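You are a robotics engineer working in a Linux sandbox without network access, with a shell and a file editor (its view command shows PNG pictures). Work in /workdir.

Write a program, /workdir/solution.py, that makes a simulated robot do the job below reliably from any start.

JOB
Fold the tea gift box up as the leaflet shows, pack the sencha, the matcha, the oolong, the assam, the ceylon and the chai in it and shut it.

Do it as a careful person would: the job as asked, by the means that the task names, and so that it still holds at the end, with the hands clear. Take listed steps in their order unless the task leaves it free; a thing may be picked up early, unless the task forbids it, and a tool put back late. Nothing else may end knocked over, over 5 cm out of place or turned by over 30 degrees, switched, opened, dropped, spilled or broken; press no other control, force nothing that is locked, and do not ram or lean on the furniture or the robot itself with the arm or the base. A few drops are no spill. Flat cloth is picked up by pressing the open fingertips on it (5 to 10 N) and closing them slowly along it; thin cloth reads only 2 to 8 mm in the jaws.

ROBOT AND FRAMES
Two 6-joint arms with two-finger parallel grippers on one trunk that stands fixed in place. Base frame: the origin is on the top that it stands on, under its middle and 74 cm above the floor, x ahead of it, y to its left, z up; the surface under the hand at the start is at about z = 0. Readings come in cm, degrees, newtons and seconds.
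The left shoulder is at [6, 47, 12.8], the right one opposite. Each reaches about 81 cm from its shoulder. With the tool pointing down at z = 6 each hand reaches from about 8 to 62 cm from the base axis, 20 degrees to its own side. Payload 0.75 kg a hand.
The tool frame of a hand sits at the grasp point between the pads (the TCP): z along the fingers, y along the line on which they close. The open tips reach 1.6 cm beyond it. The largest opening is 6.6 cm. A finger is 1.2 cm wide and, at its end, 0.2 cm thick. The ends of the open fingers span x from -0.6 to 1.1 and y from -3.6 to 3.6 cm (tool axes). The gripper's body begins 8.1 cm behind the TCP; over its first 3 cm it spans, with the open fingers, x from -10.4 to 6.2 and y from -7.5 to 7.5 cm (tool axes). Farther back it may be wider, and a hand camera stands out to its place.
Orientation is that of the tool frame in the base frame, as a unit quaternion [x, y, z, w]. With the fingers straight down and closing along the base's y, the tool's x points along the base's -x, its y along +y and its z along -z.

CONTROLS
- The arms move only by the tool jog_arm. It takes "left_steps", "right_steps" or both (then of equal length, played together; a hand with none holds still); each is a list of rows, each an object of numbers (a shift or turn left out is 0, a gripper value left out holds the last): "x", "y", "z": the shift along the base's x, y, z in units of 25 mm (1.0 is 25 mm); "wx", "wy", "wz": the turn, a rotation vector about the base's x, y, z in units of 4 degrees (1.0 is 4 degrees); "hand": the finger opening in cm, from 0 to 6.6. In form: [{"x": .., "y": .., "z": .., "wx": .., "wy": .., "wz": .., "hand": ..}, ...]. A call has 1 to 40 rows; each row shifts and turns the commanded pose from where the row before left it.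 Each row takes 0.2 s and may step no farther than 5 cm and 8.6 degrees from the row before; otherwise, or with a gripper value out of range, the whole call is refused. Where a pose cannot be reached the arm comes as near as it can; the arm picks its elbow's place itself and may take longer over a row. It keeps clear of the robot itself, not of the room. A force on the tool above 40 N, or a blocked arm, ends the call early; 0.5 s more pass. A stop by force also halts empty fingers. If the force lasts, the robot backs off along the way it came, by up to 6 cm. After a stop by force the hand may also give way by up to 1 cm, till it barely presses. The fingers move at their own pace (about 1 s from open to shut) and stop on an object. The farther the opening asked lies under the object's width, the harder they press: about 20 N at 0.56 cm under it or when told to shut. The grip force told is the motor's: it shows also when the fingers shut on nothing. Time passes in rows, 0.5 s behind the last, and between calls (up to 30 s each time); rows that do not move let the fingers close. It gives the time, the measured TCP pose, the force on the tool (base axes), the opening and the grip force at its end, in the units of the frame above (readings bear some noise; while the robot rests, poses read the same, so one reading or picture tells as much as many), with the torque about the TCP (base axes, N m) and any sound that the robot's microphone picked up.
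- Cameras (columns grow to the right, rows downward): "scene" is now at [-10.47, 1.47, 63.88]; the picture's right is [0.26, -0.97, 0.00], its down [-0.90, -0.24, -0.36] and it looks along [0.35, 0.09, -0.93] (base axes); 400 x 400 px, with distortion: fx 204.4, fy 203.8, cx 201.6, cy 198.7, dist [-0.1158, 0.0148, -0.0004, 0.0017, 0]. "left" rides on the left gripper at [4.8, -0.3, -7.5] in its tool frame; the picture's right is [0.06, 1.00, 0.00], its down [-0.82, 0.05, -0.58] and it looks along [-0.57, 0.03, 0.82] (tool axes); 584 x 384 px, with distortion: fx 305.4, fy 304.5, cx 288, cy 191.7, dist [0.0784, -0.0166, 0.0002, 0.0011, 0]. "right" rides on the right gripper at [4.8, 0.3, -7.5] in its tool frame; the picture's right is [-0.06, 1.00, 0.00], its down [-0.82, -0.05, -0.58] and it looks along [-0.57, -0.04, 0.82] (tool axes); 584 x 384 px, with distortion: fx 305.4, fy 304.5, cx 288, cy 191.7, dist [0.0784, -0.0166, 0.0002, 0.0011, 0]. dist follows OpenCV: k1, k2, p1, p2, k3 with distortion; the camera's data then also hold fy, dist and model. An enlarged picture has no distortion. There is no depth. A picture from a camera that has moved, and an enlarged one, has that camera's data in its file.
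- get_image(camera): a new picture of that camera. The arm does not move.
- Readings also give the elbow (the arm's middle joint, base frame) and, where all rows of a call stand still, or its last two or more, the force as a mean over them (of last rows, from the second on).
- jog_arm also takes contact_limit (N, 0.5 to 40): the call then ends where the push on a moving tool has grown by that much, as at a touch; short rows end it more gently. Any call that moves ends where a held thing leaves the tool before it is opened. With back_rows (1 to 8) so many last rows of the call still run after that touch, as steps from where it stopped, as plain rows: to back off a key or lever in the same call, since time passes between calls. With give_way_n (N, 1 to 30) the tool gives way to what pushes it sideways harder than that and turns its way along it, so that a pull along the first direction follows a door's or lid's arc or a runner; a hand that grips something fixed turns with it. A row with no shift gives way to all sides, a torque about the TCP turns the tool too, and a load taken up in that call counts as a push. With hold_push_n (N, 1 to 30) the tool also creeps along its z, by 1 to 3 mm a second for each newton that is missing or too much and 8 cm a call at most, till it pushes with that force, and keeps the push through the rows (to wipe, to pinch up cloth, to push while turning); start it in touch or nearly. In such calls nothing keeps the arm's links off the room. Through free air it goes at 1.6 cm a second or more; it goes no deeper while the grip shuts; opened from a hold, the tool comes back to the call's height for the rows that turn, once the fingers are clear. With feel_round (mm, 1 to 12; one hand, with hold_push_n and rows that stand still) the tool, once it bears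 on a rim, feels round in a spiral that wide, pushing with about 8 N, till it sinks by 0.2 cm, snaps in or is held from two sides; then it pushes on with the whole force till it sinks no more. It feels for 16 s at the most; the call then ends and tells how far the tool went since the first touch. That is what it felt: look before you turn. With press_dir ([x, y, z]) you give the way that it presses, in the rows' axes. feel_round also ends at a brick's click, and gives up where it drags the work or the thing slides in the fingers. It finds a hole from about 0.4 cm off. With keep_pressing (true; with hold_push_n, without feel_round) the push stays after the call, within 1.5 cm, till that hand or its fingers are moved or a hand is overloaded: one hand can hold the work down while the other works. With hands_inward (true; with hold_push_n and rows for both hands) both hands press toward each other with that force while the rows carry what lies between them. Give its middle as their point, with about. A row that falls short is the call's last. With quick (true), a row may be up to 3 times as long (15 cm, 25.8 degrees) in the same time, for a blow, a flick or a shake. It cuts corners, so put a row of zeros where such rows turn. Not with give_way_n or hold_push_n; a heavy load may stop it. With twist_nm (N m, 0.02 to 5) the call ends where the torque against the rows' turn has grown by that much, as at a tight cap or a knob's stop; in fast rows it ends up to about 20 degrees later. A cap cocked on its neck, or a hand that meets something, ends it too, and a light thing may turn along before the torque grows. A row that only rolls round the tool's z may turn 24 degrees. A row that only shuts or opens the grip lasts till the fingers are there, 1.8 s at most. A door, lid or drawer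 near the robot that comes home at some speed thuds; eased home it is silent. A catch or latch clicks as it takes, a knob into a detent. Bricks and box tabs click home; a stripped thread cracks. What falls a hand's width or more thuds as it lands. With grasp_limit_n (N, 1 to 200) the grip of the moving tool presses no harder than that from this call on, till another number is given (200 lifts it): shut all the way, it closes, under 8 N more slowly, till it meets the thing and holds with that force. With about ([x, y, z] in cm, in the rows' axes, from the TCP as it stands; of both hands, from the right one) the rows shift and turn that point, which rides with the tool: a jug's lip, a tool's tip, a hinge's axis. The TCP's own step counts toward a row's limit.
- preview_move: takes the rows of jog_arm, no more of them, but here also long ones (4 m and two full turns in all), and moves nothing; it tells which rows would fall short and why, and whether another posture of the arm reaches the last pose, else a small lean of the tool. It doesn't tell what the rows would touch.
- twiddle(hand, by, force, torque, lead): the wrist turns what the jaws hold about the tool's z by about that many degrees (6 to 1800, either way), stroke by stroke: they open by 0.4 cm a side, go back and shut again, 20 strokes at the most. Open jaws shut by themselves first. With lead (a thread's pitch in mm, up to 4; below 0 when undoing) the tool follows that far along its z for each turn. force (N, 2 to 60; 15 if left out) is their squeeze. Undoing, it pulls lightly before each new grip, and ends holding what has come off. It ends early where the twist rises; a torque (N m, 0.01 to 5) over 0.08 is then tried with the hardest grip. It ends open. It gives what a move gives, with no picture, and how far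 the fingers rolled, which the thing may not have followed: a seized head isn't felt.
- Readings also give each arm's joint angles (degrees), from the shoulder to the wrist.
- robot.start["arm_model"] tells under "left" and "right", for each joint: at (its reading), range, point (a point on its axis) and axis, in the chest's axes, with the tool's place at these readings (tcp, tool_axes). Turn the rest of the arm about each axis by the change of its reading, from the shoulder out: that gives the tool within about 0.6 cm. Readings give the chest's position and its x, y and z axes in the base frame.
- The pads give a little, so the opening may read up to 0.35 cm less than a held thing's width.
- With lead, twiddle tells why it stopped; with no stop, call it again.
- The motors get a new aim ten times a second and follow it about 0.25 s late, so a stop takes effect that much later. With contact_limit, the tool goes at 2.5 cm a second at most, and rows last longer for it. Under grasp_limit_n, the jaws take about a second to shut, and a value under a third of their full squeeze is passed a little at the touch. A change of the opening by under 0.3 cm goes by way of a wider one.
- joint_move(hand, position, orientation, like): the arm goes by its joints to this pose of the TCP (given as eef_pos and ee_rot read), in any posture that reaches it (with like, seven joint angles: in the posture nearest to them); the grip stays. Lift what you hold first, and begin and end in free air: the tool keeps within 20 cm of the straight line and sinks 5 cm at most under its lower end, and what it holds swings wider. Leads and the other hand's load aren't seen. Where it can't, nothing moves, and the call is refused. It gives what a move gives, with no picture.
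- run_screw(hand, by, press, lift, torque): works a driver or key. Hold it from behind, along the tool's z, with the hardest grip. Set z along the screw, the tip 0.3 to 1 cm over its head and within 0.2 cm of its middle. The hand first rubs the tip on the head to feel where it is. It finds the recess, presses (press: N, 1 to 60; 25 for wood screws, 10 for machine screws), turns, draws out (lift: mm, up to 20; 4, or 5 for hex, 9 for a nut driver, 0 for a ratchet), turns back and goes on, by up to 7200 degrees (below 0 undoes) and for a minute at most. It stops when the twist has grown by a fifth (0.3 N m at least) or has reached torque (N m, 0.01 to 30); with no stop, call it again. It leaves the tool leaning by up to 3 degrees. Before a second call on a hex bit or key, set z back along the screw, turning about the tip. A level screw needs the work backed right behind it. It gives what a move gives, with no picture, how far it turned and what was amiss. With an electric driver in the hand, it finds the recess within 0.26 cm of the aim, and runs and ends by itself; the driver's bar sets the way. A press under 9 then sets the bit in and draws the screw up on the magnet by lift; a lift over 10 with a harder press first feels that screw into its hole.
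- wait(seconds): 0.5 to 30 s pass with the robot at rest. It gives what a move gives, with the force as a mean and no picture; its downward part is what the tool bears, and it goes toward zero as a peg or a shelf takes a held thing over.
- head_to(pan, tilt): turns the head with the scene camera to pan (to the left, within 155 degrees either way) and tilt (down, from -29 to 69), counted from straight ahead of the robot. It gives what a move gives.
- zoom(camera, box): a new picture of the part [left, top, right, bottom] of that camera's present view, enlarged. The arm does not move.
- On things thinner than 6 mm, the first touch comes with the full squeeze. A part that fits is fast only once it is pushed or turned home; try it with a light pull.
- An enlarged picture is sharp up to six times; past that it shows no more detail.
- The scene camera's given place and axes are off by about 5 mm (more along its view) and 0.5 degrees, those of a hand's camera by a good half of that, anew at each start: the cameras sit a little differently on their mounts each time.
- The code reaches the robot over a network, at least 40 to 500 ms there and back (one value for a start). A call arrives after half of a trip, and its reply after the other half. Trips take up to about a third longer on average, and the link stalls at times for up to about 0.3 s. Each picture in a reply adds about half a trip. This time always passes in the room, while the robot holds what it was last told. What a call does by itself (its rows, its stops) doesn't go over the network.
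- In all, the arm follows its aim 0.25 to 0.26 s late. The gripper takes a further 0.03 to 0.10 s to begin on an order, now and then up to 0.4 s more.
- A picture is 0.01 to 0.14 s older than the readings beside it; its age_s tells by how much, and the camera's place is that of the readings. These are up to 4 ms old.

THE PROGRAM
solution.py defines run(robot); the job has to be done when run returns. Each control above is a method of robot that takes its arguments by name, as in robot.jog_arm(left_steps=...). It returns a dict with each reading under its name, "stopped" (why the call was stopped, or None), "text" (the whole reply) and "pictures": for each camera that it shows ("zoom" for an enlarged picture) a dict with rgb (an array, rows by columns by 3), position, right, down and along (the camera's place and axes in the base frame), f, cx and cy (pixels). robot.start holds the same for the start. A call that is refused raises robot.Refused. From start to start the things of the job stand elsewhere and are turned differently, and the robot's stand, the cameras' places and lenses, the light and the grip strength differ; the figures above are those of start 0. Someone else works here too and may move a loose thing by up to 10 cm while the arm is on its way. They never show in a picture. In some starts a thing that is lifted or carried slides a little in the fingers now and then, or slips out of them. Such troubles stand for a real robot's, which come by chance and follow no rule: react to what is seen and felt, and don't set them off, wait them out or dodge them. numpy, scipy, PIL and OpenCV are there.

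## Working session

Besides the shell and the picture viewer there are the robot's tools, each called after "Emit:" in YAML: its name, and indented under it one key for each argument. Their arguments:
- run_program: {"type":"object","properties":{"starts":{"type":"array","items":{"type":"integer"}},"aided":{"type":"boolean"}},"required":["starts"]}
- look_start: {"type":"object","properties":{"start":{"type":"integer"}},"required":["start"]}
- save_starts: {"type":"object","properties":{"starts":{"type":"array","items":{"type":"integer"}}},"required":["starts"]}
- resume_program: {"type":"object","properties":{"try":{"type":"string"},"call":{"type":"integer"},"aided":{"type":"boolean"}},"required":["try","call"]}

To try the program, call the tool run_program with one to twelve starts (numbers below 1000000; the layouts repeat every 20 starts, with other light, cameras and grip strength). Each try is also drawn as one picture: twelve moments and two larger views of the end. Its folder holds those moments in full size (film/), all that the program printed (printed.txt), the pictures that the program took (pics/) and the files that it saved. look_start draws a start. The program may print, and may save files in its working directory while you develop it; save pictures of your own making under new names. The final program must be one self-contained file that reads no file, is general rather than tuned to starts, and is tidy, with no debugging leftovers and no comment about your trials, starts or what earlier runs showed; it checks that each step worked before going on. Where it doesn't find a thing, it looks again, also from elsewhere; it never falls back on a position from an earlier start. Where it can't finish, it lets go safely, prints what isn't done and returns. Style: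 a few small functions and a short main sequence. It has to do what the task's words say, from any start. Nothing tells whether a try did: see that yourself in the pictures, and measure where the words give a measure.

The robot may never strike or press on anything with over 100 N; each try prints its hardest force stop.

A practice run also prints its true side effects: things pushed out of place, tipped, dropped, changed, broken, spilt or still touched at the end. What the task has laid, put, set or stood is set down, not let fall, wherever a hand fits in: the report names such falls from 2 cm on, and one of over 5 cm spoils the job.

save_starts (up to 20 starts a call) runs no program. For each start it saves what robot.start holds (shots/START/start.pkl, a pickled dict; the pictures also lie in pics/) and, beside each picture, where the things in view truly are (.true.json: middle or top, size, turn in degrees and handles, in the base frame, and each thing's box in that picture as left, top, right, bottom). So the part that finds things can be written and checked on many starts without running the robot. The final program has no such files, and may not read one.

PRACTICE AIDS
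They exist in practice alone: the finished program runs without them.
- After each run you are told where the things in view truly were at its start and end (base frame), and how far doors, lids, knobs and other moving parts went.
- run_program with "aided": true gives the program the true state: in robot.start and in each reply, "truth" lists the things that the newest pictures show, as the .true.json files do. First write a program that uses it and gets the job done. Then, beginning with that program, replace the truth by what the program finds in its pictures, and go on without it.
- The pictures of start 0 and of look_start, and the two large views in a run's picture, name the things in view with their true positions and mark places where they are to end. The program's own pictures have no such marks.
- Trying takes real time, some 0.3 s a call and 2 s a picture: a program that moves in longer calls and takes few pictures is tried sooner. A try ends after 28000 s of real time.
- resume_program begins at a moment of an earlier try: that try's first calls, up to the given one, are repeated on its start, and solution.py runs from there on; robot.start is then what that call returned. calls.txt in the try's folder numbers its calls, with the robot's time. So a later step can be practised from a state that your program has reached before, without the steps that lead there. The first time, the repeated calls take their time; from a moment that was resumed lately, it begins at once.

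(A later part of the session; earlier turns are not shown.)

View /tmp/a.png

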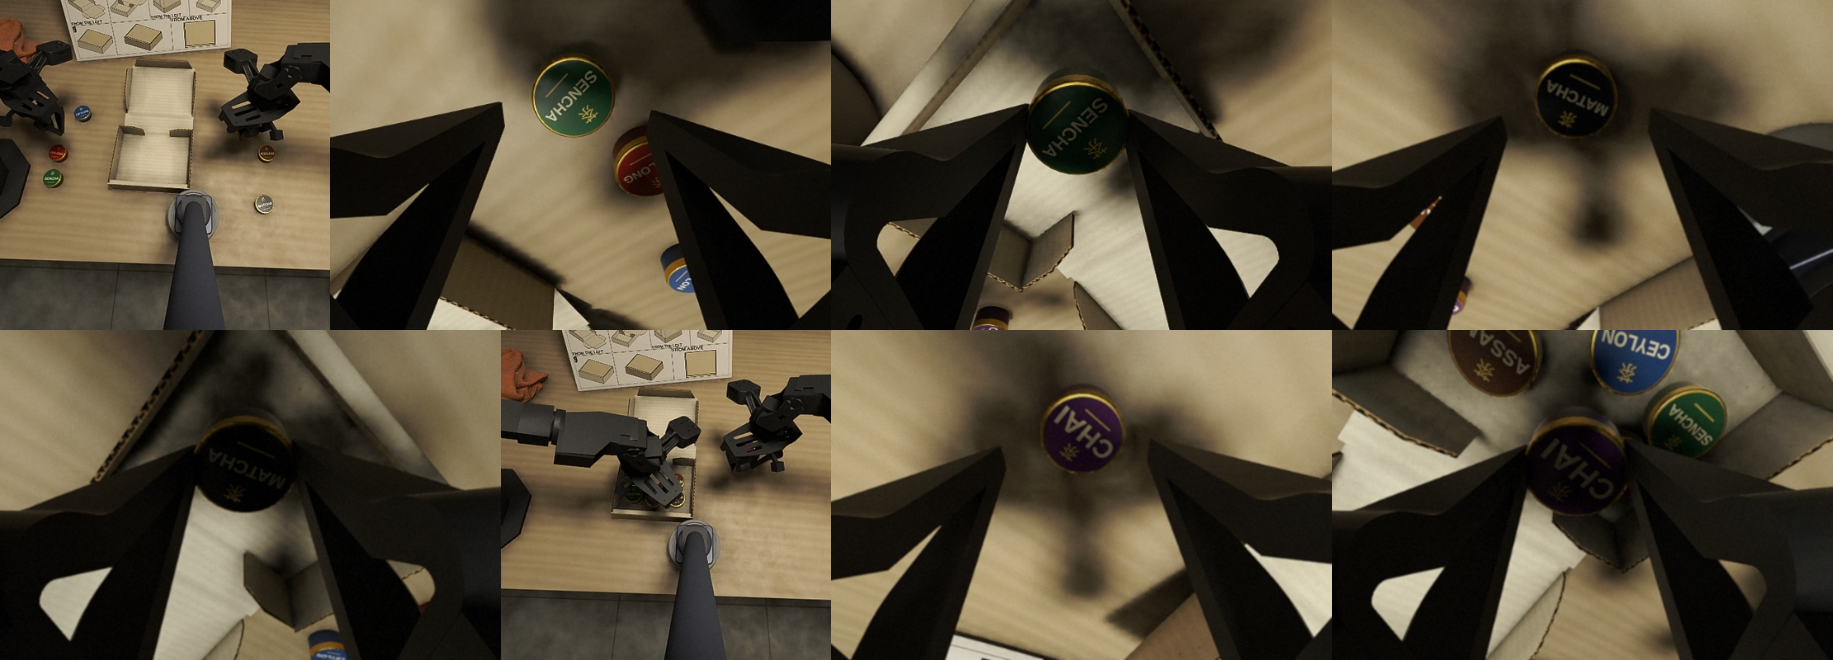

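```bash
cd /workdir && ls && wc -l base.py vis.py find.py arm.py job.py dbg.py && cat base.py && cat mk.sh
```

```text
__pycache__
arm.py
base.py
cal.pkl
dbg.py
e1.py
e2.py
e3.py
e4.py
fake.py
find.py
finger.pkl
job.py
lab.py
log.txt
mk.sh
mont.py
old
pics
runs
shots
solution.py
start0
tools.py
vis.py
   50 base.py
  220 vis.py
   21 find.py
  268 arm.py
  434 job.py
  114 dbg.py
 1107 total
import re
from collections import namedtuple

import cv2
import numpy as np
from scipy.linalg import block_diag
from scipy.ndimage import gaussian_filter1d, map_coordinates, maximum_filter1d
from scipy.optimize import least_squares
from scipy.spatial.transform import Rotation

SIDE = {"left": 1, "right": -1}
UP = np.array([0.0, 0.0, 1.0])

# ---------------------------------------------------------------- geometry


def unit(v):
    return np.asarray(v, float) / np.linalg.norm(v)


def turn(axis, degrees):
    return cv2.Rodrigues(unit(axis) * np.radians(degrees))[0]


def pose(position, axes=np.eye(3)):
    frame = np.eye(4)
    frame[:3, :3], frame[:3, 3] = axes, position
    return frame


def turn_about(point, axis, degrees):
    axes = turn(axis, degrees)
    return pose(point - axes @ point, axes)


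def carry(frame, points):
    return np.asarray(points, float) @ frame[:3, :3].T + frame[:3, 3]


def nudge(six, pivot):
    """A shift (cm) and a turn (rotation vector, degrees) about the pivot."""
    axes = cv2.Rodrigues(np.radians(six[3:]))[0]
    return pose(six[:3] + pivot - axes @ pivot, axes)


def between(start, end):
    """The shift and turn that take one pose to another."""
    return np.r_[end[:3, 3] - start[:3, 3], Rotation.from_matrix(end[:3, :3] @ start[:3, :3].T).as_rotvec(degrees=True)]


#!/bin/bash
# mk.sh [-r RUN CALL] 'python statements for main(st)' : build a dev solution.py (optionally with a resumed state)
cd /workdir
if [ "$1" = "-r" ]; then R=$2; C=$3; shift 3; fi
cat base.py vis.py find.py arm.py job.py dbg.py > solution.py
if [ -f "$1" ]; then cat "$1" >> solution.py; else printf 'def main(st):\n    %s\n' "$1" >> solution.py; fi
if [ -n "$R" ]; then python3 - <<PY >> solution.py
import pickle,base64,glob
d=pickle.load(open(sorted(glob.glob('/workdir/runs/$R*/snaps.pkl'),key=len)[0],'rb'))
print('STATE=',repr(($C,base64.b64encode(d[$C]).decode())))
PY
fi
python3 -m py_compile solution.py
```

```bash
cd /workdir && cat vis.py find.py
```

```text
# ---------------------------------------------------------------- the box

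CARD = 0.3


def mirrored(half):
    """The whole outline of a panel from its left half."""
    return half + [(x, -y) for x, y in half[::-1]]


def box_panels():
    """name: (parent, point on the crease, its axis, outline in the flat blank).

    Box axes: x toward the lid, y to the left. The outline's closing edge is the crease."""
    fore, aft = (0, 1, 0), (0, -1, 0)
    panels = {
        "floor": (None, (0, 0), fore, mirrored([(-6.65, 8.15), (6.65, 8.15)])),
        "front": ("floor", (-6.65, 0), fore, mirrored([(-6.65, 8.15), (-11.15, 8.15)])),
        "rim": ("front", (-11.15, 0), fore, mirrored([(-11.15, 7.75), (-11.8, 7.75)])),
        "inner": ("rim", (-11.8, 0), fore, mirrored(
            [(-11.8, 7.75), (-15.95, 7.45), (-15.95, 6.15), (-16.25, 5.95), (-16.25, 2.8), (-15.95, 2.6)])),
        "back": ("floor", (6.65, 0), aft, mirrored([(6.65, 8.07), (11.15, 8.07)])),
        "lid": ("back", (11.15, 0), aft, mirrored([(11.15, 7.7), (23.4, 7.7)])),
        "flap": ("lid", (23.4, 0), aft, mirrored([(23.4, 7.1), (27.0, 6.0)])),
    }
    pairs = {
        "side": ("floor", (0, 8.15), None, [(-6.3, 8.15), (-6.3, 12.5), (6.3, 12.5), (6.3, 8.15)]),
        "front ear": ("side", (-6.3, 0), fore,
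                      [(-6.3, 8.35), (-12.05, 8.35), (-12.05, 11.3), (-10.1, 12.35), (-6.3, 12.35)]),
        "back ear": ("side", (6.3, 0), aft, [(6.3, 8.35), (11.45, 8.35), (11.45, 11.35), (9.6, 12.35), (6.3, 12.35)]),
        "wing": ("lid", (0, 7.7), None, [(11.65, 7.7), (11.9, 8.45), (12.4, 9.2), (13.3, 10.0), (14.45, 10.7),
                                         (15.75, 11.3), (21.25, 11.3), (22.6, 7.7)]),
    }
    for hand, s in SIDE.items():
        for name, (parent, (x, y), axis, outline) in pairs.items():
            parent = f"{hand} side" if parent == "side" else parent
            panels[f"{hand} {name}"] = (parent, (x, s * y), axis or (s, 0, 0), [(u, s * v) for u, v in outline])
    return panels


PANELS = box_panels()
NAMES = list(PANELS)
SLOTS = [[(-6.13, s * 2.6), (-6.13, s * 6.2), (-5.68, s * 6.2), (-5.68, s * 2.6)] for s in (1, -1)]


def panel_frames(state):
    """Where each panel is: 4x4 maps from the flat blank to the table."""
    frames = {}
    for name, (parent, point, axis, _) in PANELS.items():
        if parent is None:
            frames[name] = pose([state["x"], state["y"], 0], turn(UP, state["yaw"]))
        else:
            frames[name] = frames[parent] @ turn_about([*point, CARD / 2], axis, state[name])
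    return frames


def inside(outline, xy):
    """Which of the points lie in the polygon."""
    a = np.array(outline, float)
    b = np.roll(a, -1, 0)
    x, y = xy[:, :1], xy[:, 1:2]
    cross = a[:, 0] + (y - a[:, 1]) * (b[:, 0] - a[:, 0]) / (b[:, 1] - a[:, 1] + 1e-12)
    return (((a[:, 1] > y) != (b[:, 1] > y)) & (x < cross)).sum(1) % 2 == 1


def cut_edges(gap=0.35):
    """Points along the cut edges of the blank: their panel, place and outward direction."""
    found = []
    rings = [(name, PANELS[name][3]) for name in NAMES] + [("floor", slot) for slot in SLOTS]
    for name, ring in rings:
        for a, b in zip(np.array(ring), np.roll(ring, -1, 0)):
            count = max(1, int(np.linalg.norm(b - a) / gap))
            found += [(NAMES.index(name), a + (b - a) * (k + 0.5) / count, s * unit([b[1] - a[1], a[0] - b[0]]))
                      for k in range(count) for s in (1, -1)]
    panel, point, out = map(np.array, zip(*found))

    def on_card(xy):
        return np.any([inside(PANELS[n][3], xy) for n in NAMES], 0) & ~np.any([inside(s, xy) for s in SLOTS], 0)

    keep = on_card(point - 0.05 * out) & ~on_card(point + 0.05 * out)
    return panel[keep], point[keep], out[keep]


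EDGE_PANEL, EDGE_POINT, EDGE_OUT = cut_edges()

# ---------------------------------------------------------------- seeing


class View:
    """A picture with its camera; `place` maps the camera's axes to the table."""

    def __init__(self, picture, shift=np.eye(4)):
        self.rgb = picture["rgb"]
        axes = Rotation.from_matrix(np.column_stack([picture[k] for k in ("right", "down", "along")])).as_matrix()
        self.place = shift @ pose(picture["position"], axes)
        self.lens = np.array([[picture["f"], 0, picture["cx"]], [0, picture.get("fy", picture["f"]), picture["cy"]],
                              [0, 0, 1]], float)
        self.dist = np.array(picture.get("dist", np.zeros(5)), float)
        grey = cv2.GaussianBlur(self.rgb.astype(np.float32) @ np.float32([0.2, 0.35, 0.45]), (0, 0), 0.7)
        self.light = grey / np.percentile(grey, 95)
        dark = cv2.morphologyEx((self.light < 0.2).astype(np.uint8), cv2.MORPH_OPEN, np.ones((9, 9), np.uint8))
        self.clear = cv2.erode(1 - dark, np.ones((7, 7), np.uint8), borderValue=0).astype(np.float32)

    def pixels(self, points, place=None):
        p = carry(np.linalg.inv(self.place if place is None else place), points)
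        xy = np.clip(p[..., :2] / np.maximum(p[..., 2:], 0.1), -1.6, 1.6)
        x, y, r2 = xy[..., 0], xy[..., 1], (xy ** 2).sum(-1)
        k1, k2, p1, p2, k3 = self.dist
        scale = 1 + r2 * (k1 + r2 * (k2 + r2 * k3))
        bent = np.stack([x * scale + 2 * p1 * x * y + p2 * (r2 + 2 * x * x),
                         y * scale + p1 * (r2 + 2 * y * y) + 2 * p2 * x * y], -1)
        return bent * np.diag(self.lens)[:2] + self.lens[:2, 2]

    def on_plane(self, pixels, height):
        xy = cv2.undistortPoints(np.array(pixels, float).reshape(-1, 1, 2), self.lens, self.dist)[:, 0]
        rays = np.column_stack([xy, np.ones(len(xy))]) @ self.place[:3, :3].T
        return self.place[:3, 3] + rays * (height - self.place[2, 3]) / rays[:, 2:]


def sample(image, pixels):
    return map_coordinates(image, [pixels[..., 1], pixels[..., 0]], order=1, cval=0.0)


def visible_edges(state, eye):
    """The cut edges that the box doesn't hide from the eye: their numbers, and which face shows."""
    frames = panel_frames(state)
    stack = np.array([frames[n] for n in NAMES])
    eyes = np.array([carry(np.linalg.inv(f), eye) for f in stack])
    level = np.where(eyes[EDGE_PANEL, 2] > CARD / 2, CARD, 0.0)
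    flat = np.column_stack([EDGE_POINT, level])
    points = np.einsum("nij,nj->ni", stack[EDGE_PANEL, :3, :3], flat) + stack[EDGE_PANEL, :3, 3]
    seen = np.abs(eyes[EDGE_PANEL, 2] - level) > 0.08 * np.linalg.norm(points - eye, axis=1)
    seen &= (EDGE_PANEL != NAMES.index("flap")) | (EDGE_POINT[:, 0] < 25.5) | (points[:, 2] > 2)  # under the leaflet
    for k, name in enumerate(NAMES):
        local = carry(np.linalg.inv(stack[k]), points)
        for face in (0, CARD):
            share = (face - local[:, 2]) / (eyes[k, 2] - local[:, 2] + 1e-9)
            hit = local + share[:, None] * (eyes[k] - local)
            seen &= ~((share > 0.004) & (share < 1) & (EDGE_PANEL != k) & inside(PANELS[name][3], hit))
    return np.flatnonzero(seen), level[seen]


def edge_pixels(view, state, place, which, level):
    """Where these edge points show in the view, and the outward direction there."""
    frames = panel_frames(state)
    stack = np.array([frames[n] for n in NAMES])[EDGE_PANEL[which]]
    along = EDGE_OUT[which] @ [[0, 1], [-1, 0]]
    flat = np.stack([np.column_stack([EDGE_POINT[which] + 0.1 * d, level]) for d in (0, along, EDGE_OUT[which])])
    at, on, out = view.pixels(np.einsum("nij,knj->kni", stack[:, :3, :3], flat) + stack[:, :3, 3], place)
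    normal = (on - at) @ [[0, 1], [-1, 0]]
    normal /= np.linalg.norm(normal, axis=1, keepdims=True) + 1e-9
    return at, normal * np.sign(((out - at) * normal).sum(1, keepdims=True))


def edge_strength(view, at, normal, reach):
    """How sharply the picture turns darker outward, pixel by pixel along each normal."""
    steps = np.arange(-reach - 1, reach + 2)
    path = at[:, None] + steps[None, :, None] * normal[:, None]
    light, clear = sample(view.light, path), sample(view.clear, path)
    drop = (light[:, :-2] - light[:, 2:]) / (light[:, :-2] + light[:, 2:] + 0.25)
    return drop * (clear[:, 1:-1] > 0.99), clear[:, reach + 1] > 0.99


def fit_box(view, state, loose, spread=None, pivot=None):
    """Lays the box's cut edges on the picture.

    `loose` tells how far each named value of the state may be off, `spread` (6x6) how far the camera may be
    shifted and turned (cm, degrees) about `pivot`. Gives the state, the camera's correction, the share of the
    edges that were found, and the values' covariance."""
    keys = list(loose)
    pivot = view.place[:3, 3] if pivot is None else pivot
    root = block_diag(np.linalg.cholesky(np.eye(6) * 1e-8 if spread is None else spread), *loose.values())

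    def unpack(z):
        v = root @ z
        return {**state, **{k: state[k] + d for k, d in zip(keys, v[6:])}}, nudge(v[:6], pivot)

    def linearised(z):
        now, shift = unpack(z)
        edges = visible_edges(now, (shift @ view.place)[:3, 3])
        at, normal = edge_pixels(view, now, shift @ view.place, *edges)
        half = np.array(view.light.shape[::-1]) / 2
        near = (np.abs(at - half) < half + 60).all(1)
        slopes = []
        for step in np.eye(len(z)) * 0.01:
            now, shift = unpack(z + step)
            slopes.append(((edge_pixels(view, now, shift @ view.place, *edges)[0] - at) * normal).sum(1) / 0.01)
        return at[near], normal[near], np.array(slopes).T[near]

    def search(z, scale):
        at, normal, slopes = linearised(z)
        reach = int(np.clip(2.5 * scale * np.percentile(np.linalg.norm(slopes, axis=1), 80), 4, 60))
        drop = np.clip(edge_strength(view, at, normal, reach)[0], 0, 0.12)
        drop = gaussian_filter1d(maximum_filter1d(drop, 1 + 2 * (reach // 12), axis=1), 0.7 + reach / 20, axis=1)
        tries = np.random.default_rng(0).normal(size=(4000, len(z))) * scale
        offsets = np.clip(np.rint(tries @ slopes.T).astype(int), -reach, reach) + reach
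        score = drop[np.arange(len(at)), offsets].sum(1) - 0.05 * ((z + tries) ** 2).sum(1)
        return z + tries[np.argsort(-score)[:4]]

    def polish(z):
        for reach in (12, 8, 5, 3, 3):
            at, normal, slopes = linearised(z)
            drop, clear = edge_strength(view, at, normal, reach)
            steps = np.arange(-reach, reach + 1)
            best = np.clip((np.minimum(drop, 0.1 + 0.2 * drop) * (1 - 0.4 * np.abs(steps) / reach)).argmax(1), 1, 2 * reach - 1)
            a, b, c = (drop[np.arange(len(at)), best + k] for k in (-1, 0, 1))
            off = steps[best] + np.clip((a - c) / (2 * (a - 2 * b + c) - 1e-9), -1, 1)
            move = np.zeros(len(z))
            for _ in range(6):
                weight = (b > 0.025) / (1 + ((off - slopes @ move) / max(0.8, reach / 4)) ** 2) ** 2 / 4
                info = slopes.T @ (slopes * weight[:, None]) + np.eye(len(z))
                move = np.linalg.solve(info, slopes.T @ (weight * off) - z)
            z = z + move
        found = (b > 0.025) & (np.abs(off - slopes @ move) < 1.2)
        return found.sum() - 0.3 * (clear & ~found).sum() - z @ z / 2, z, found.sum(), clear.sum(), info

    zero = np.zeros(len(root))
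    starts = [zero] + [search(z, 0.3)[0] for z in search(zero, 1.0)]
    _, z, found, shown, info = max(map(polish, starts), key=lambda result: result[0])
    return (*unpack(z), (int(found), int(shown)), root @ np.linalg.inv(info) @ root.T)


def find_blank(view):
    """Roughly where the flat blank lies: its outline is slid and turned over a plan of the table."""
    cell, span = 0.5, 60
    grid = np.stack(np.meshgrid(np.arange(-30, 80, cell), np.arange(-60, 60, cell), [CARD], indexing="ij"), -1)[:, :, 0]
    plan = sample(np.clip(view.light, 0.4, 1.1), view.pixels(grid)).astype(np.float32)
    rises = np.gradient(cv2.GaussianBlur(plan, (0, 0), 1.2))
    best = []
    for yaw in range(-45, 46, 3):
        axes = turn(UP, yaw)[:2, :2]
        rows, columns = (np.rint(EDGE_POINT @ axes.T / cell).astype(int) + span).T
        score = 0
        for rise, out in zip(rises, (EDGE_OUT @ axes.T).T):
            outline = np.zeros((2 * span + 1, 2 * span + 1), np.float32)
            np.add.at(outline, (rows, columns), -out)
            score = score + cv2.filter2D(np.clip(rise, -0.04, 0.04), -1, outline, borderType=cv2.BORDER_CONSTANT)
        best.append((score.max(), yaw, *grid[np.unravel_index(score.argmax(), score.shape)][:2]))
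    _, yaw, x, y = max(best)
    return {"x": x, "y": y, "yaw": yaw}
```

```bash
cd /workdir && cat arm.py dbg.py
```

```text
# ---------------------------------------------------------------- the arms

JOINTS = [0, 1, 3, 4, 5, 6]  # the third of the seven readings is no joint
LAG = np.array([0.2, 0.55, 0.55, 0.4, 0.45, 0.25])  # degrees that friction keeps each joint behind its aim
STIFFNESS = np.array([1.2, 4.5, 4.5, 2.0, 3.0, 1.0])  # N m per degree
PLAY = np.diag([0.08, 0.08, 0.08, 0.4, 0.4, 0.3]) ** 2  # how far the hand strays from its calibration
TIP = np.array([0.39, 0.0, 1.56])  # the middle of the shut fingers' end, in the tool frame
OPEN = 6.6

# A stretch of a hand's way: the tool's true pose at its end, its push there (N), cm a row, the jaws' opening.
Leg = namedtuple("Leg", "pose push step width", defaults=(np.zeros(3), 4.0, None))


class Failure(Exception):
    """A step of the job can't be done."""


def finger_edges(width):
    """Points on the fingers' outlines as the hand camera sees them, the edges' directions and the finger's side."""
    lines = [((0.88, 0, 1.55), (-0.1, 0, 1.57)), ((-0.1, 0, 1.57), (-1.6, 0.41, -2.5)),
             ((1.49, 1.51, -1.5), (0.88, 0.2, 1.55))]
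    rows = [(((1 - t) * a + t * b + (0, width / 2, 0)) * (1, s, 1), (b - a) * (1, s, 1), s)
            for s in (1, -1) for a, b in np.array(lines) for t in np.linspace(0.15, 0.85, 10)]
    return map(np.array, zip(*rows))


def camera_mount(view, tool, width):
    """The hand camera's place in the tool frame, found from where the fingers show."""
    mount = np.linalg.inv(tool) @ view.place
    points, along, side = finger_edges(width)
    shift = np.zeros(3)
    for reach in (25, 10, 4):
        at, on, *moved = (view.pixels(points + d, pose(shift) @ mount) for d in (0, 0.01 * along, *(-0.01 * np.eye(3))))
        normal = (on - at) @ [[0, 1], [-1, 0]] * side[:, None]
        normal /= np.linalg.norm(normal, axis=1, keepdims=True)
        steps = np.arange(-reach, reach + 1)
        light = sample(view.light, at[:, None] + steps[None, :, None] * normal[:, None])
        rise = np.maximum(np.diff(light), 0) * (light[:, :-1] < 0.5)
        peak = rise * (np.abs(np.arange(2 * reach) - rise.argmax(1)[:, None]) <= 2)
        off = peak @ (steps[:-1] + 0.5) / (peak.sum(1) + 1e-9)
        slopes = np.stack([((m - at) * normal).sum(1) / 0.01 for m in moved], 1)
        good = peak.sum(1) > 0.1
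        shift += least_squares(lambda d: np.r_[(slopes @ d - off)[good], (shift + d) / 0.3], np.zeros(3), loss="cauchy").x
    return pose(shift) @ mount


class Arm:
    """One arm: where its hand truly is, and which aims take it along a way."""

    def __init__(self, hand, start):
        self.hand, self.side = hand, SIDE[hand]
        model = start["arm_model"][hand]
        self.zero, self.range, self.axes, self.points = (
            np.array(model[k], float)[JOINTS] for k in ("at", "range", "axis", "point"))
        self.points += start["chest position"]
        self.range[2, 0] = 15  # the elbow is never quite stretched
        self.home = pose(np.add(model["tcp"], start["chest position"]),
                         Rotation.from_matrix(np.transpose(model["tool_axes"])).as_matrix())
        self.bias = np.zeros(9)  # of the six joints and of the arm's foot
        self.bias_spread = np.diag([1.2, 1.2, 1.2, 2.5, 2, 2.5, 0.9, 0.9, 0.3]) ** 2
        self.stray = np.zeros(6)
        self.sag = np.array([0, -0.5, -0.45, 0, -0.15, 0])  # degrees that its weight takes each joint off its aim
        self.read(start)
        self.restart()
        self.mount = camera_mount(View(start["pictures"][hand]), self.reading, self.width)

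    def chain(self, joints):
        """The tool's pose at these joint angles, and how each joint shifts and turns it (per degree)."""
        frame, axes, points = np.eye(4), [], []
        for axis, point, angle in zip(self.axes, self.points, joints - self.zero):
            axes.append(frame[:3, :3] @ axis)
            points.append(carry(frame, point))
            frame = frame @ turn_about(point, axis, angle)
        tool = frame @ self.home
        return tool, np.hstack([np.radians(np.cross(axes, tool[:3, 3] - points)), axes]).T

    def solve(self, target, joints):
        """The joint angles near the given ones that put the tool at the target."""
        weight = np.array([1, 1, 1, 0.3, 0.3, 0.3])
        for _ in range(40):
            tool, slopes = self.chain(joints)
            miss, slopes = between(tool, target) * weight, slopes * weight[:, None]
            if np.abs(miss).max() < 0.004:
                break
            step = np.linalg.solve(slopes.T @ slopes + 2e-4 * np.eye(6), slopes.T @ miss)
            joints = np.clip(joints + step / max(1, np.abs(step).max() / 15), *self.range.T)
        return joints

    def true_pose(self, joints):
        tool = pose(self.bias[6:]) @ self.chain(joints + self.bias[:6])[0]
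        return nudge(self.stray, tool[:3, 3]) @ tool

    def joints_for(self, target, joints):
        target = pose(-self.bias[6:]) @ nudge(-self.stray, target[:3, 3]) @ target
        return self.solve(target, joints + self.bias[:6]) - self.bias[:6]

    def read(self, reply):
        self.reading = pose(reply[self.hand + "_eef_pos"], Rotation.from_quat(reply[self.hand + "_ee_rot"]).as_matrix())
        self.joints = self.solve(self.reading, np.array(reply[self.hand + "_joint angles"])[JOINTS])
        self.tool = self.true_pose(self.joints)
        self.width = reply[self.hand + "_width"]
        self.force = np.array(reply[self.hand + "_wrist_force"])

    def row(self, leg):
        """The row that takes the tool to the end of a short leg, in spite of friction."""
        wish = self.joints_for(leg.pose, self.wish)
        lean = np.degrees(self.chain(wish)[1][:3].T @ leg.push) / 100 / STIFFNESS
        self.drag = np.clip(self.drag + (wish + lean - self.wish - self.lean) / 0.12, -1, 1)
        self.wish, self.lean, self.goal, self.push = wish, lean, leg.pose, leg.push
        step = between(self.aim, self.chain(wish + lean + LAG * self.drag + self.sag)[0])
        step /= max(1, np.linalg.norm(step[:3]) / 4.9, np.linalg.norm(step[3:]) / 8.5)
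        self.aim = nudge(step, self.aim[:3, 3]) @ self.aim
        row = dict(zip(("x", "y", "z", "wx", "wy", "wz"), (step / [2.5, 2.5, 2.5, 4, 4, 4]).tolist()))
        return row if leg.width is None else row | {"hand": float(leg.width)}

    def divide(self, way):
        """The way in legs of one row each."""
        legs = [Leg(self.goal, self.push)]
        for leg in way:
            start, push = legs[-1][:2]
            span = between(start, leg.pose)
            count = max(np.linalg.norm(span[:3]) / leg.step, np.linalg.norm(span[3:]) / 7,
                        np.linalg.norm(leg.push - push) / 7, 0.01)
            legs += [leg._replace(pose=nudge(span * t, start[:3, 3]) @ start, push=push + t * (leg.push - push))
                     for t in np.linspace(0, 1, int(np.ceil(count)) + 1)[1:]]
        return legs[1:]

    def restart(self):
        """Goes on from where the arm stands."""
        self.aim, self.goal, self.wish = self.reading, self.tool, self.joints
        self.push, self.lean, self.drag = np.zeros(3), np.zeros(6), np.zeros(6)

    def learn_sag(self):
        """After a move through free air: aims off by what the joints fell short."""
        self.sag = np.clip(self.sag + 0.5 * np.clip(self.wish - self.joints, -0.6, 0.6), -1.5, 1.5)

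    def tip(self, offset=0.0):
        return carry(self.tool, TIP + (0, offset, 0))


def hand_pose(tip, pointing, closing, offset=0.0):
    """The tool's pose with the fingers' end (or a point `offset` beside it) at `tip`."""
    z = unit(pointing)
    y = unit(closing - z * np.dot(closing, z))
    axes = np.column_stack([np.cross(y, z), y, z])
    return pose(tip - axes @ (TIP + (0, offset, 0)), axes)


class Station:
    """The robot with its two arms, and what is known of the box."""

    def __init__(self, robot):
        self.robot = robot
        self.arms = {hand: Arm(hand, robot.start) for hand in SIDE}
        self.overview = View(robot.start["pictures"]["scene"])
        self.scene_shift = np.eye(4)
        self.clicks = 0
        self.box = {name: 0.0 for name in NAMES[1:]}

    def take(self, reply):
        self.clicks += str(reply.get("heard")).count("click")
        for arm in self.arms.values():
            arm.read(reply)
        return reply

    def frame(self, panel="floor", **angles):
        """Where a panel is, or where it would be with these creases folded so."""
        return panel_frames({**self.box, **angles})[panel]

    def spot(self, hand, x, y, z):
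        """A point given in the box's axes, with y counted toward the hand's own side."""
        return carry(self.frame(), (x, SIDE[hand] * y, z))

    def finger(self, hand, tip, tilt, swing, twist=None, offset=0.0):
        """The hand's pose with its fingers' end at `tip`.

        It leans by `tilt` toward its own side, turned by `swing` toward the lid. The jaws' line is turned
        by `twist` in the same way; `offset` picks a point on it, outward from the middle."""
        s = SIDE[hand]
        lean, jaws = (turn(UP, self.box["yaw"] - s * a)[:, 1] for a in (swing, swing if twist is None else twist))
        pointing = -UP * np.cos(np.radians(tilt)) - s * lean * np.sin(np.radians(tilt))
        return hand_pose(tip, pointing, jaws, s * offset)

    def over(self, hand, target, height=7.0, width=None):
        """A way up, across at that height and down to the target."""
        def raised(at):
            return pose(UP * max(0.0, height + 3.3 * abs(at[2, 1]) - carry(at, TIP)[2])) @ at

        start, end = raised(self.arms[hand].goal), raised(target)
        half_turn = [Leg(self.finger(hand, (carry(start, TIP) + carry(end, TIP)) / 2, 0, 0, 90))]
        return [Leg(start), *half_turn * int(start[:3, 0] @ end[:3, 0] < -0.6), Leg(end, width=width), Leg(target, step=3)]

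    def move(self, ways, free=False, **options):
        """Takes hands along their ways, side by side. With `free` they end in free air.

        Tells whether a touch that the options ask for ended the move."""
        todo, touched = {hand: self.arms[hand].divide(way) for hand, way in ways.items()}, False
        while todo:
            done = min(40, max(map(len, todo.values())))
            reply = self.take(self.robot.jog_arm(**options, **{
                hand + "_steps": [*map(self.arms[hand].row, legs[:done]), *[{"x": 0}] * (done - len(legs))]
                for hand, legs in todo.items()}))
            if reply["stopped"] or "out of reach" in reply["text"]:
                holds = {hand: [Leg(arm.goal, arm.push)] for hand, arm in self.arms.items() if hand not in todo and arm.push.any()}
                for arm in self.arms.values():
                    arm.restart()
                if "left the tool" in reply["text"]:  # a finger only lost its touch with the card
                    done = int(re.search(r"row (\d+)", reply["text"])[1])
                    todo = {hand: legs[min(done, len(legs)) - 1:] for hand, legs in todo.items()} | holds
                elif reply["stopped"] and "contact_limit" in options:
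                    todo, touched, options = holds, True, {}
                else:
                    raise Failure("a move was stopped")
            else:
                todo = {hand: legs[done:] for hand, legs in todo.items() if legs[done:]}
        if free and not touched:
            for hand in ways:
                self.arms[hand].learn_sag()
        return touched

    def settle(self, hand, within=0.12):
        """Corrects a hand that stands in free air till it is at its goal."""
        arm = self.arms[hand]
        for _ in range(2):
            if np.linalg.norm(arm.tool[:3, 3] - arm.goal[:3, 3]) > within:
                self.move({hand: [Leg(arm.goal)]}, free=True)

    def hand_view(self, hand):
        arm = self.arms[hand]
        view = View(self.robot.get_image(camera=hand)["pictures"][hand])
        view.place = arm.tool @ arm.mount
        return view

    def scene_view(self, points):
        """An enlarged picture of the part of the scene that holds these points."""
        pixels = self.overview.pixels(points, self.scene_shift @ self.overview.place)
        middle, half = (pixels.max(0) + pixels.min(0)) / 2, np.ptp(pixels, axis=0).max() / 2 + 6
        box = np.clip(np.r_[middle - half, middle + half], 0, np.tile(self.overview.light.shape[::-1], 2))
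        return View(self.robot.zoom(camera="scene", box=box.astype(int).tolist())["pictures"]["zoom"], self.scene_shift)

    def box_view(self):
        frames = panel_frames(self.box)
        return self.scene_view(np.vstack([carry(frames[n], np.pad(PANELS[n][3], ((0, 0), (0, 1)))) for n in NAMES]))

    def look(self, panels=(), moved=0.4):
        """Finds anew where the box lies and how far these panels are folded."""
        loose = {"x": moved, "y": moved, "yaw": 4 * moved, **{name: 10.0 for name in panels}}
        self.box, _, quality, _ = fit_box(self.box_view(), self.box, loose)
        return quality

    def calibrate(self, hand):
        """Learns from the blank in the hand's picture how the arm truly stands."""
        arm = self.arms[hand]
        arm.stray = np.zeros(6)
        view = self.hand_view(hand)
        view.place = arm.true_pose(arm.joints) @ arm.mount
        tool = arm.true_pose(arm.joints)
        slopes = np.hstack([arm.chain(arm.joints)[1], np.eye(6)[:, :3]])
        spread = slopes @ arm.bias_spread @ slopes.T + PLAY
        _, shift, quality, left = fit_box(view, self.box, {}, spread, tool[:3, 3])
        seen = shift @ tool
        gain = arm.bias_spread @ slopes.T @ np.linalg.inv(spread)
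        arm.bias += gain @ between(tool, seen)
        arm.bias_spread -= gain @ (spread - left) @ gain.T
        arm.stray = between(arm.true_pose(arm.joints), seen)
        arm.tool = seen
        arm.goal = arm.true_pose(arm.wish)
        return quality, between(tool, seen), arm.stray
def draw(view,state,shift=np.eye(4),col=(255,0,0),im=None,k=1):
    if im is None: im=cv2.resize((255*(view.rgb/255.)**.7).astype(np.uint8),None,fx=k,fy=k,interpolation=cv2.INTER_CUBIC)
    place=shift@view.place
    at,n=edge_pixels(view,state,place,*visible_edges(state,place[:3,3]))
    for p in at: cv2.circle(im,tuple(np.rint((p+.5)*k-.5).astype(int)),1 if k>1 else 0,col,-1)
    return im
def true_state(truth,state=None):
    s=dict(state or {n:0. for n in NAMES[1:]})
    M={'front wall':'front','wall top':'rim','inner wall':'inner','back wall':'back','lid flap':'flap','left lid wing':'left wing','right lid wing':'right wing'}
    for t in truth or []:
        if t['name']=='tea gift box': s.update(x=t['centre'][0],y=t['centre'][1],yaw=t['yaw']+90)
        elif 'now' in t: n=t['name'][13:]; s[M.get(n,n)]=t['now']
    return s
import pickle
np.set_printoptions(precision=2,suppress=True,linewidth=200)
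def fm(v,n=2): return ','.join(f'{x:.{n}f}' for x in v)
def log(*a):
    with open('log.txt','a') as f: print(*a,file=f)
SHORT={'left side':'LS','right side':'RS','left front ear':'LFE','right front ear':'RFE','left back ear':'LBE','right back ear':'RBE','left wing':'LW','right wing':'RW'}
def brief(s,old=None): return ' '.join(f'{SHORT.get(k,k)}={v:.1f}' if k in('x','y') else f'{SHORT.get(k,k)}={v:.0f}' for k,v in s.items() if abs(v-(old or {}).get(k,0))>(.12 if k in('x','y') else 1.4 if k!='yaw' else .6))
class Spy:
    """wraps robot: counts calls, keeps truth"""
    def __init__(s,robot): s.robot=robot; s.start=robot.start; s.n=0; s.Refused=robot.Refused; s.true=true_state(robot.start.get('truth')); s.last=robot.start; s.seen={}; s.told={}; s.views=[]; s.things={}
    def __getattr__(s,name):
        def call(**kw):
            s.n+=1; r=getattr(s.robot,name)(**kw); s.last={**s.last,**r}
            s.true=true_state(r.get('truth'),s.true); s.seen={k:v for k,v in true_state(r.get('truth'),{'_':0}).items() if k!='_'}
            s.things.update({t['name']:t for t in r.get('truth') or []})
            extra=[l for l in r['text'].split('\n') if l and not l.startswith(('time_s','left','right','chest','head','stopped','stops so','taken')) and 'times; it has' not in l]
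            if 'short' in r['text'] or 'near' in r['text']: log('  TEXT',[l for l in r['text'].split('\n') if 'short' in l or 'near' in l])
            pass
            if r.get('stopped'): log('  STOP',r['stopped'][:150])
            if extra and name not in('zoom',): log('  ',str(extra)[:200])
            return r
        return call
    def news(s):
        t=brief(s.seen,s.told); 
        for k in s.seen:
            if brief({k:s.seen[k]},s.told): s.told[k]=s.seen[k]
        return t
def trace(st,label='',hands=('left','right')):
    F=np.linalg.inv(st.frame()) if 'x' in st.box else np.eye(4); out=[]
    for h in hands:
        a=st.arms[h]; out.append(f"{h[0]} {fm(carry(F,a.tip()),1)} e {fm(F[:3,:3]@(a.tip()-carry(a.goal,TIP)),1)} F {fm(F[:3,:3]@a.force,0)}"+(f" w{a.width:.1f}" if .05<a.width<6.5 else ''))
    log(f"#{st.robot.n} {st.robot.last.get('time_s',0):.0f}s {label}",' | '.join(out),'|',st.robot.news())
SNAPS={}
def snap(st):
    SNAPS[st.robot.n]=pickle.dumps(({k:v for k,v in st.__dict__.items() if k not in('robot','arms','overview') and not callable(v)},{h:a.__dict__ for h,a in st.arms.items()},st.robot.true,{k:v for k,v in st.overview.__dict__.items() if k in('place','lens','dist')}))
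TRUST=True
FINE=0
PEEK=None
def fine(n,p=None):
    global FINE,PEEK; FINE=n; PEEK=p
def peek(st,p):
    if isinstance(p,str): return st.hand_view(p)
    st.scene_view(carry(st.frame(),np.array(p[:3])+p[3]*np.array([[1,1,0],[-1,-1,0],[1,-1,0],[-1,1,0]])))
def begin(robot):
    robot=Spy(robot)
    if STATE is None or robot.start['time_s']<5:
        st=Station(robot)
    else:
        import base64
        d,arms,true,ov=pickle.loads(base64.b64decode(STATE[1])); robot.n=STATE[0]; robot.true=true
        st=Station.__new__(Station); st.clicks=0; st.__dict__.update(d); st.robot=robot; st.arms={}
        st.overview=View.__new__(View); st.overview.__dict__.update(ov,light=np.zeros((400,400)))
        for h,a in arms.items(): st.arms[h]=Arm.__new__(Arm); st.arms[h].__dict__.update(a)
    mv,cal,look,sv,hv=st.move,st.calibrate,st.look,st.scene_view,st.hand_view
    def move(ways,*a,**k):
        if FINE and len(ways)==1 and len(list(ways.values())[0])>1 and 'FAKE' not in globals():
            (h,way),=ways.items(); groups=[]
            for leg in way:
                if groups and leg is groups[-1][-1]: groups[-1].append(leg)
                else: groups.append([leg])
            groups=[sum(groups[i:i+FINE],[]) for i in range(0,len(groups),FINE)]
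            for g in groups:
                try: r=mv({h:g},*a,**(k if g is groups[-1] else {x:v for x,v in k.items() if x!='free'}))
                finally:
                    if PEEK: peek(st,PEEK)
                    trace(st,'.',[h]); snap(st)
                if r: break
            return r
        try: return mv(ways,*a,**k)
        finally: trace(st,'',list(ways)); snap(st)
    def calibrate(h):
        r=cal(h); log(f'#{robot.n} cal {h}',r[0],'shift',fm(r[1],1),'stray',fm(r[2],1)); snap(st); return r
    def truth():
        t=dict(robot.true)
        if hasattr(st,'offset'):
            for k,d in st.offset.items(): t[k]+=d
        return t
    def keep(v,kind):
        if robot.true.get('x') and not hasattr(st,'offset') and not np.allclose(st.scene_shift,np.eye(4)): st.offset={k:st.box[k]-robot.true[k] for k in('x','y','yaw')}
        robot.views.append(dict(n=robot.n,kind=kind,rgb=v.rgb,place=v.place,lens=v.lens,dist=v.dist,box=dict(st.box),true=truth(),seen=list(robot.seen),things=dict(robot.things),tools={h:(a.tool,a.width) for h,a in st.arms.items()})); return v
    def look2(*a,**k):
        r=look(*a,**k); t=truth()
        if 'x' in t:
            log(f'#{robot.n} look',r,robot.news(),'| off',brief({k:st.box[k]-t[k] for k in robot.seen}),'| unseen',brief({k:st.box[k] for k in (a[0] if a else ()) if k not in robot.seen}))
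            if TRUST: st.box.update({k:t[k] for k in robot.seen})
        else: log(f'#{robot.n} look',r,brief(st.box))
        snap(st); return r
    st.move,st.calibrate,st.look=move,calibrate,look2
    st.scene_view=lambda p:keep(sv(p),'scene'); st.hand_view=lambda h:keep(hv(h),h)
    return st
def run(robot):
    st=begin(robot)
    try: main(st)
    except Failure as e: log('FAILURE',e)
    finally: pickle.dump(SNAPS,open('snaps.pkl','wb')); pickle.dump(st.robot.views,open('views.pkl','wb'))
def find_tin(st,name):
    st.scene_view(np.array([[0,-25,0],[30,-25,0],[0,35,0],[30,35,0]]))
    c=np.array(fake.tins[name] if 'FAKE' in globals() else st.robot.things[name]['centre'],float); c[2]=0
    if hasattr(st,'offset'): c[:2]+=st.offset['x'],st.offset['y']
    return c
STATE=None
```

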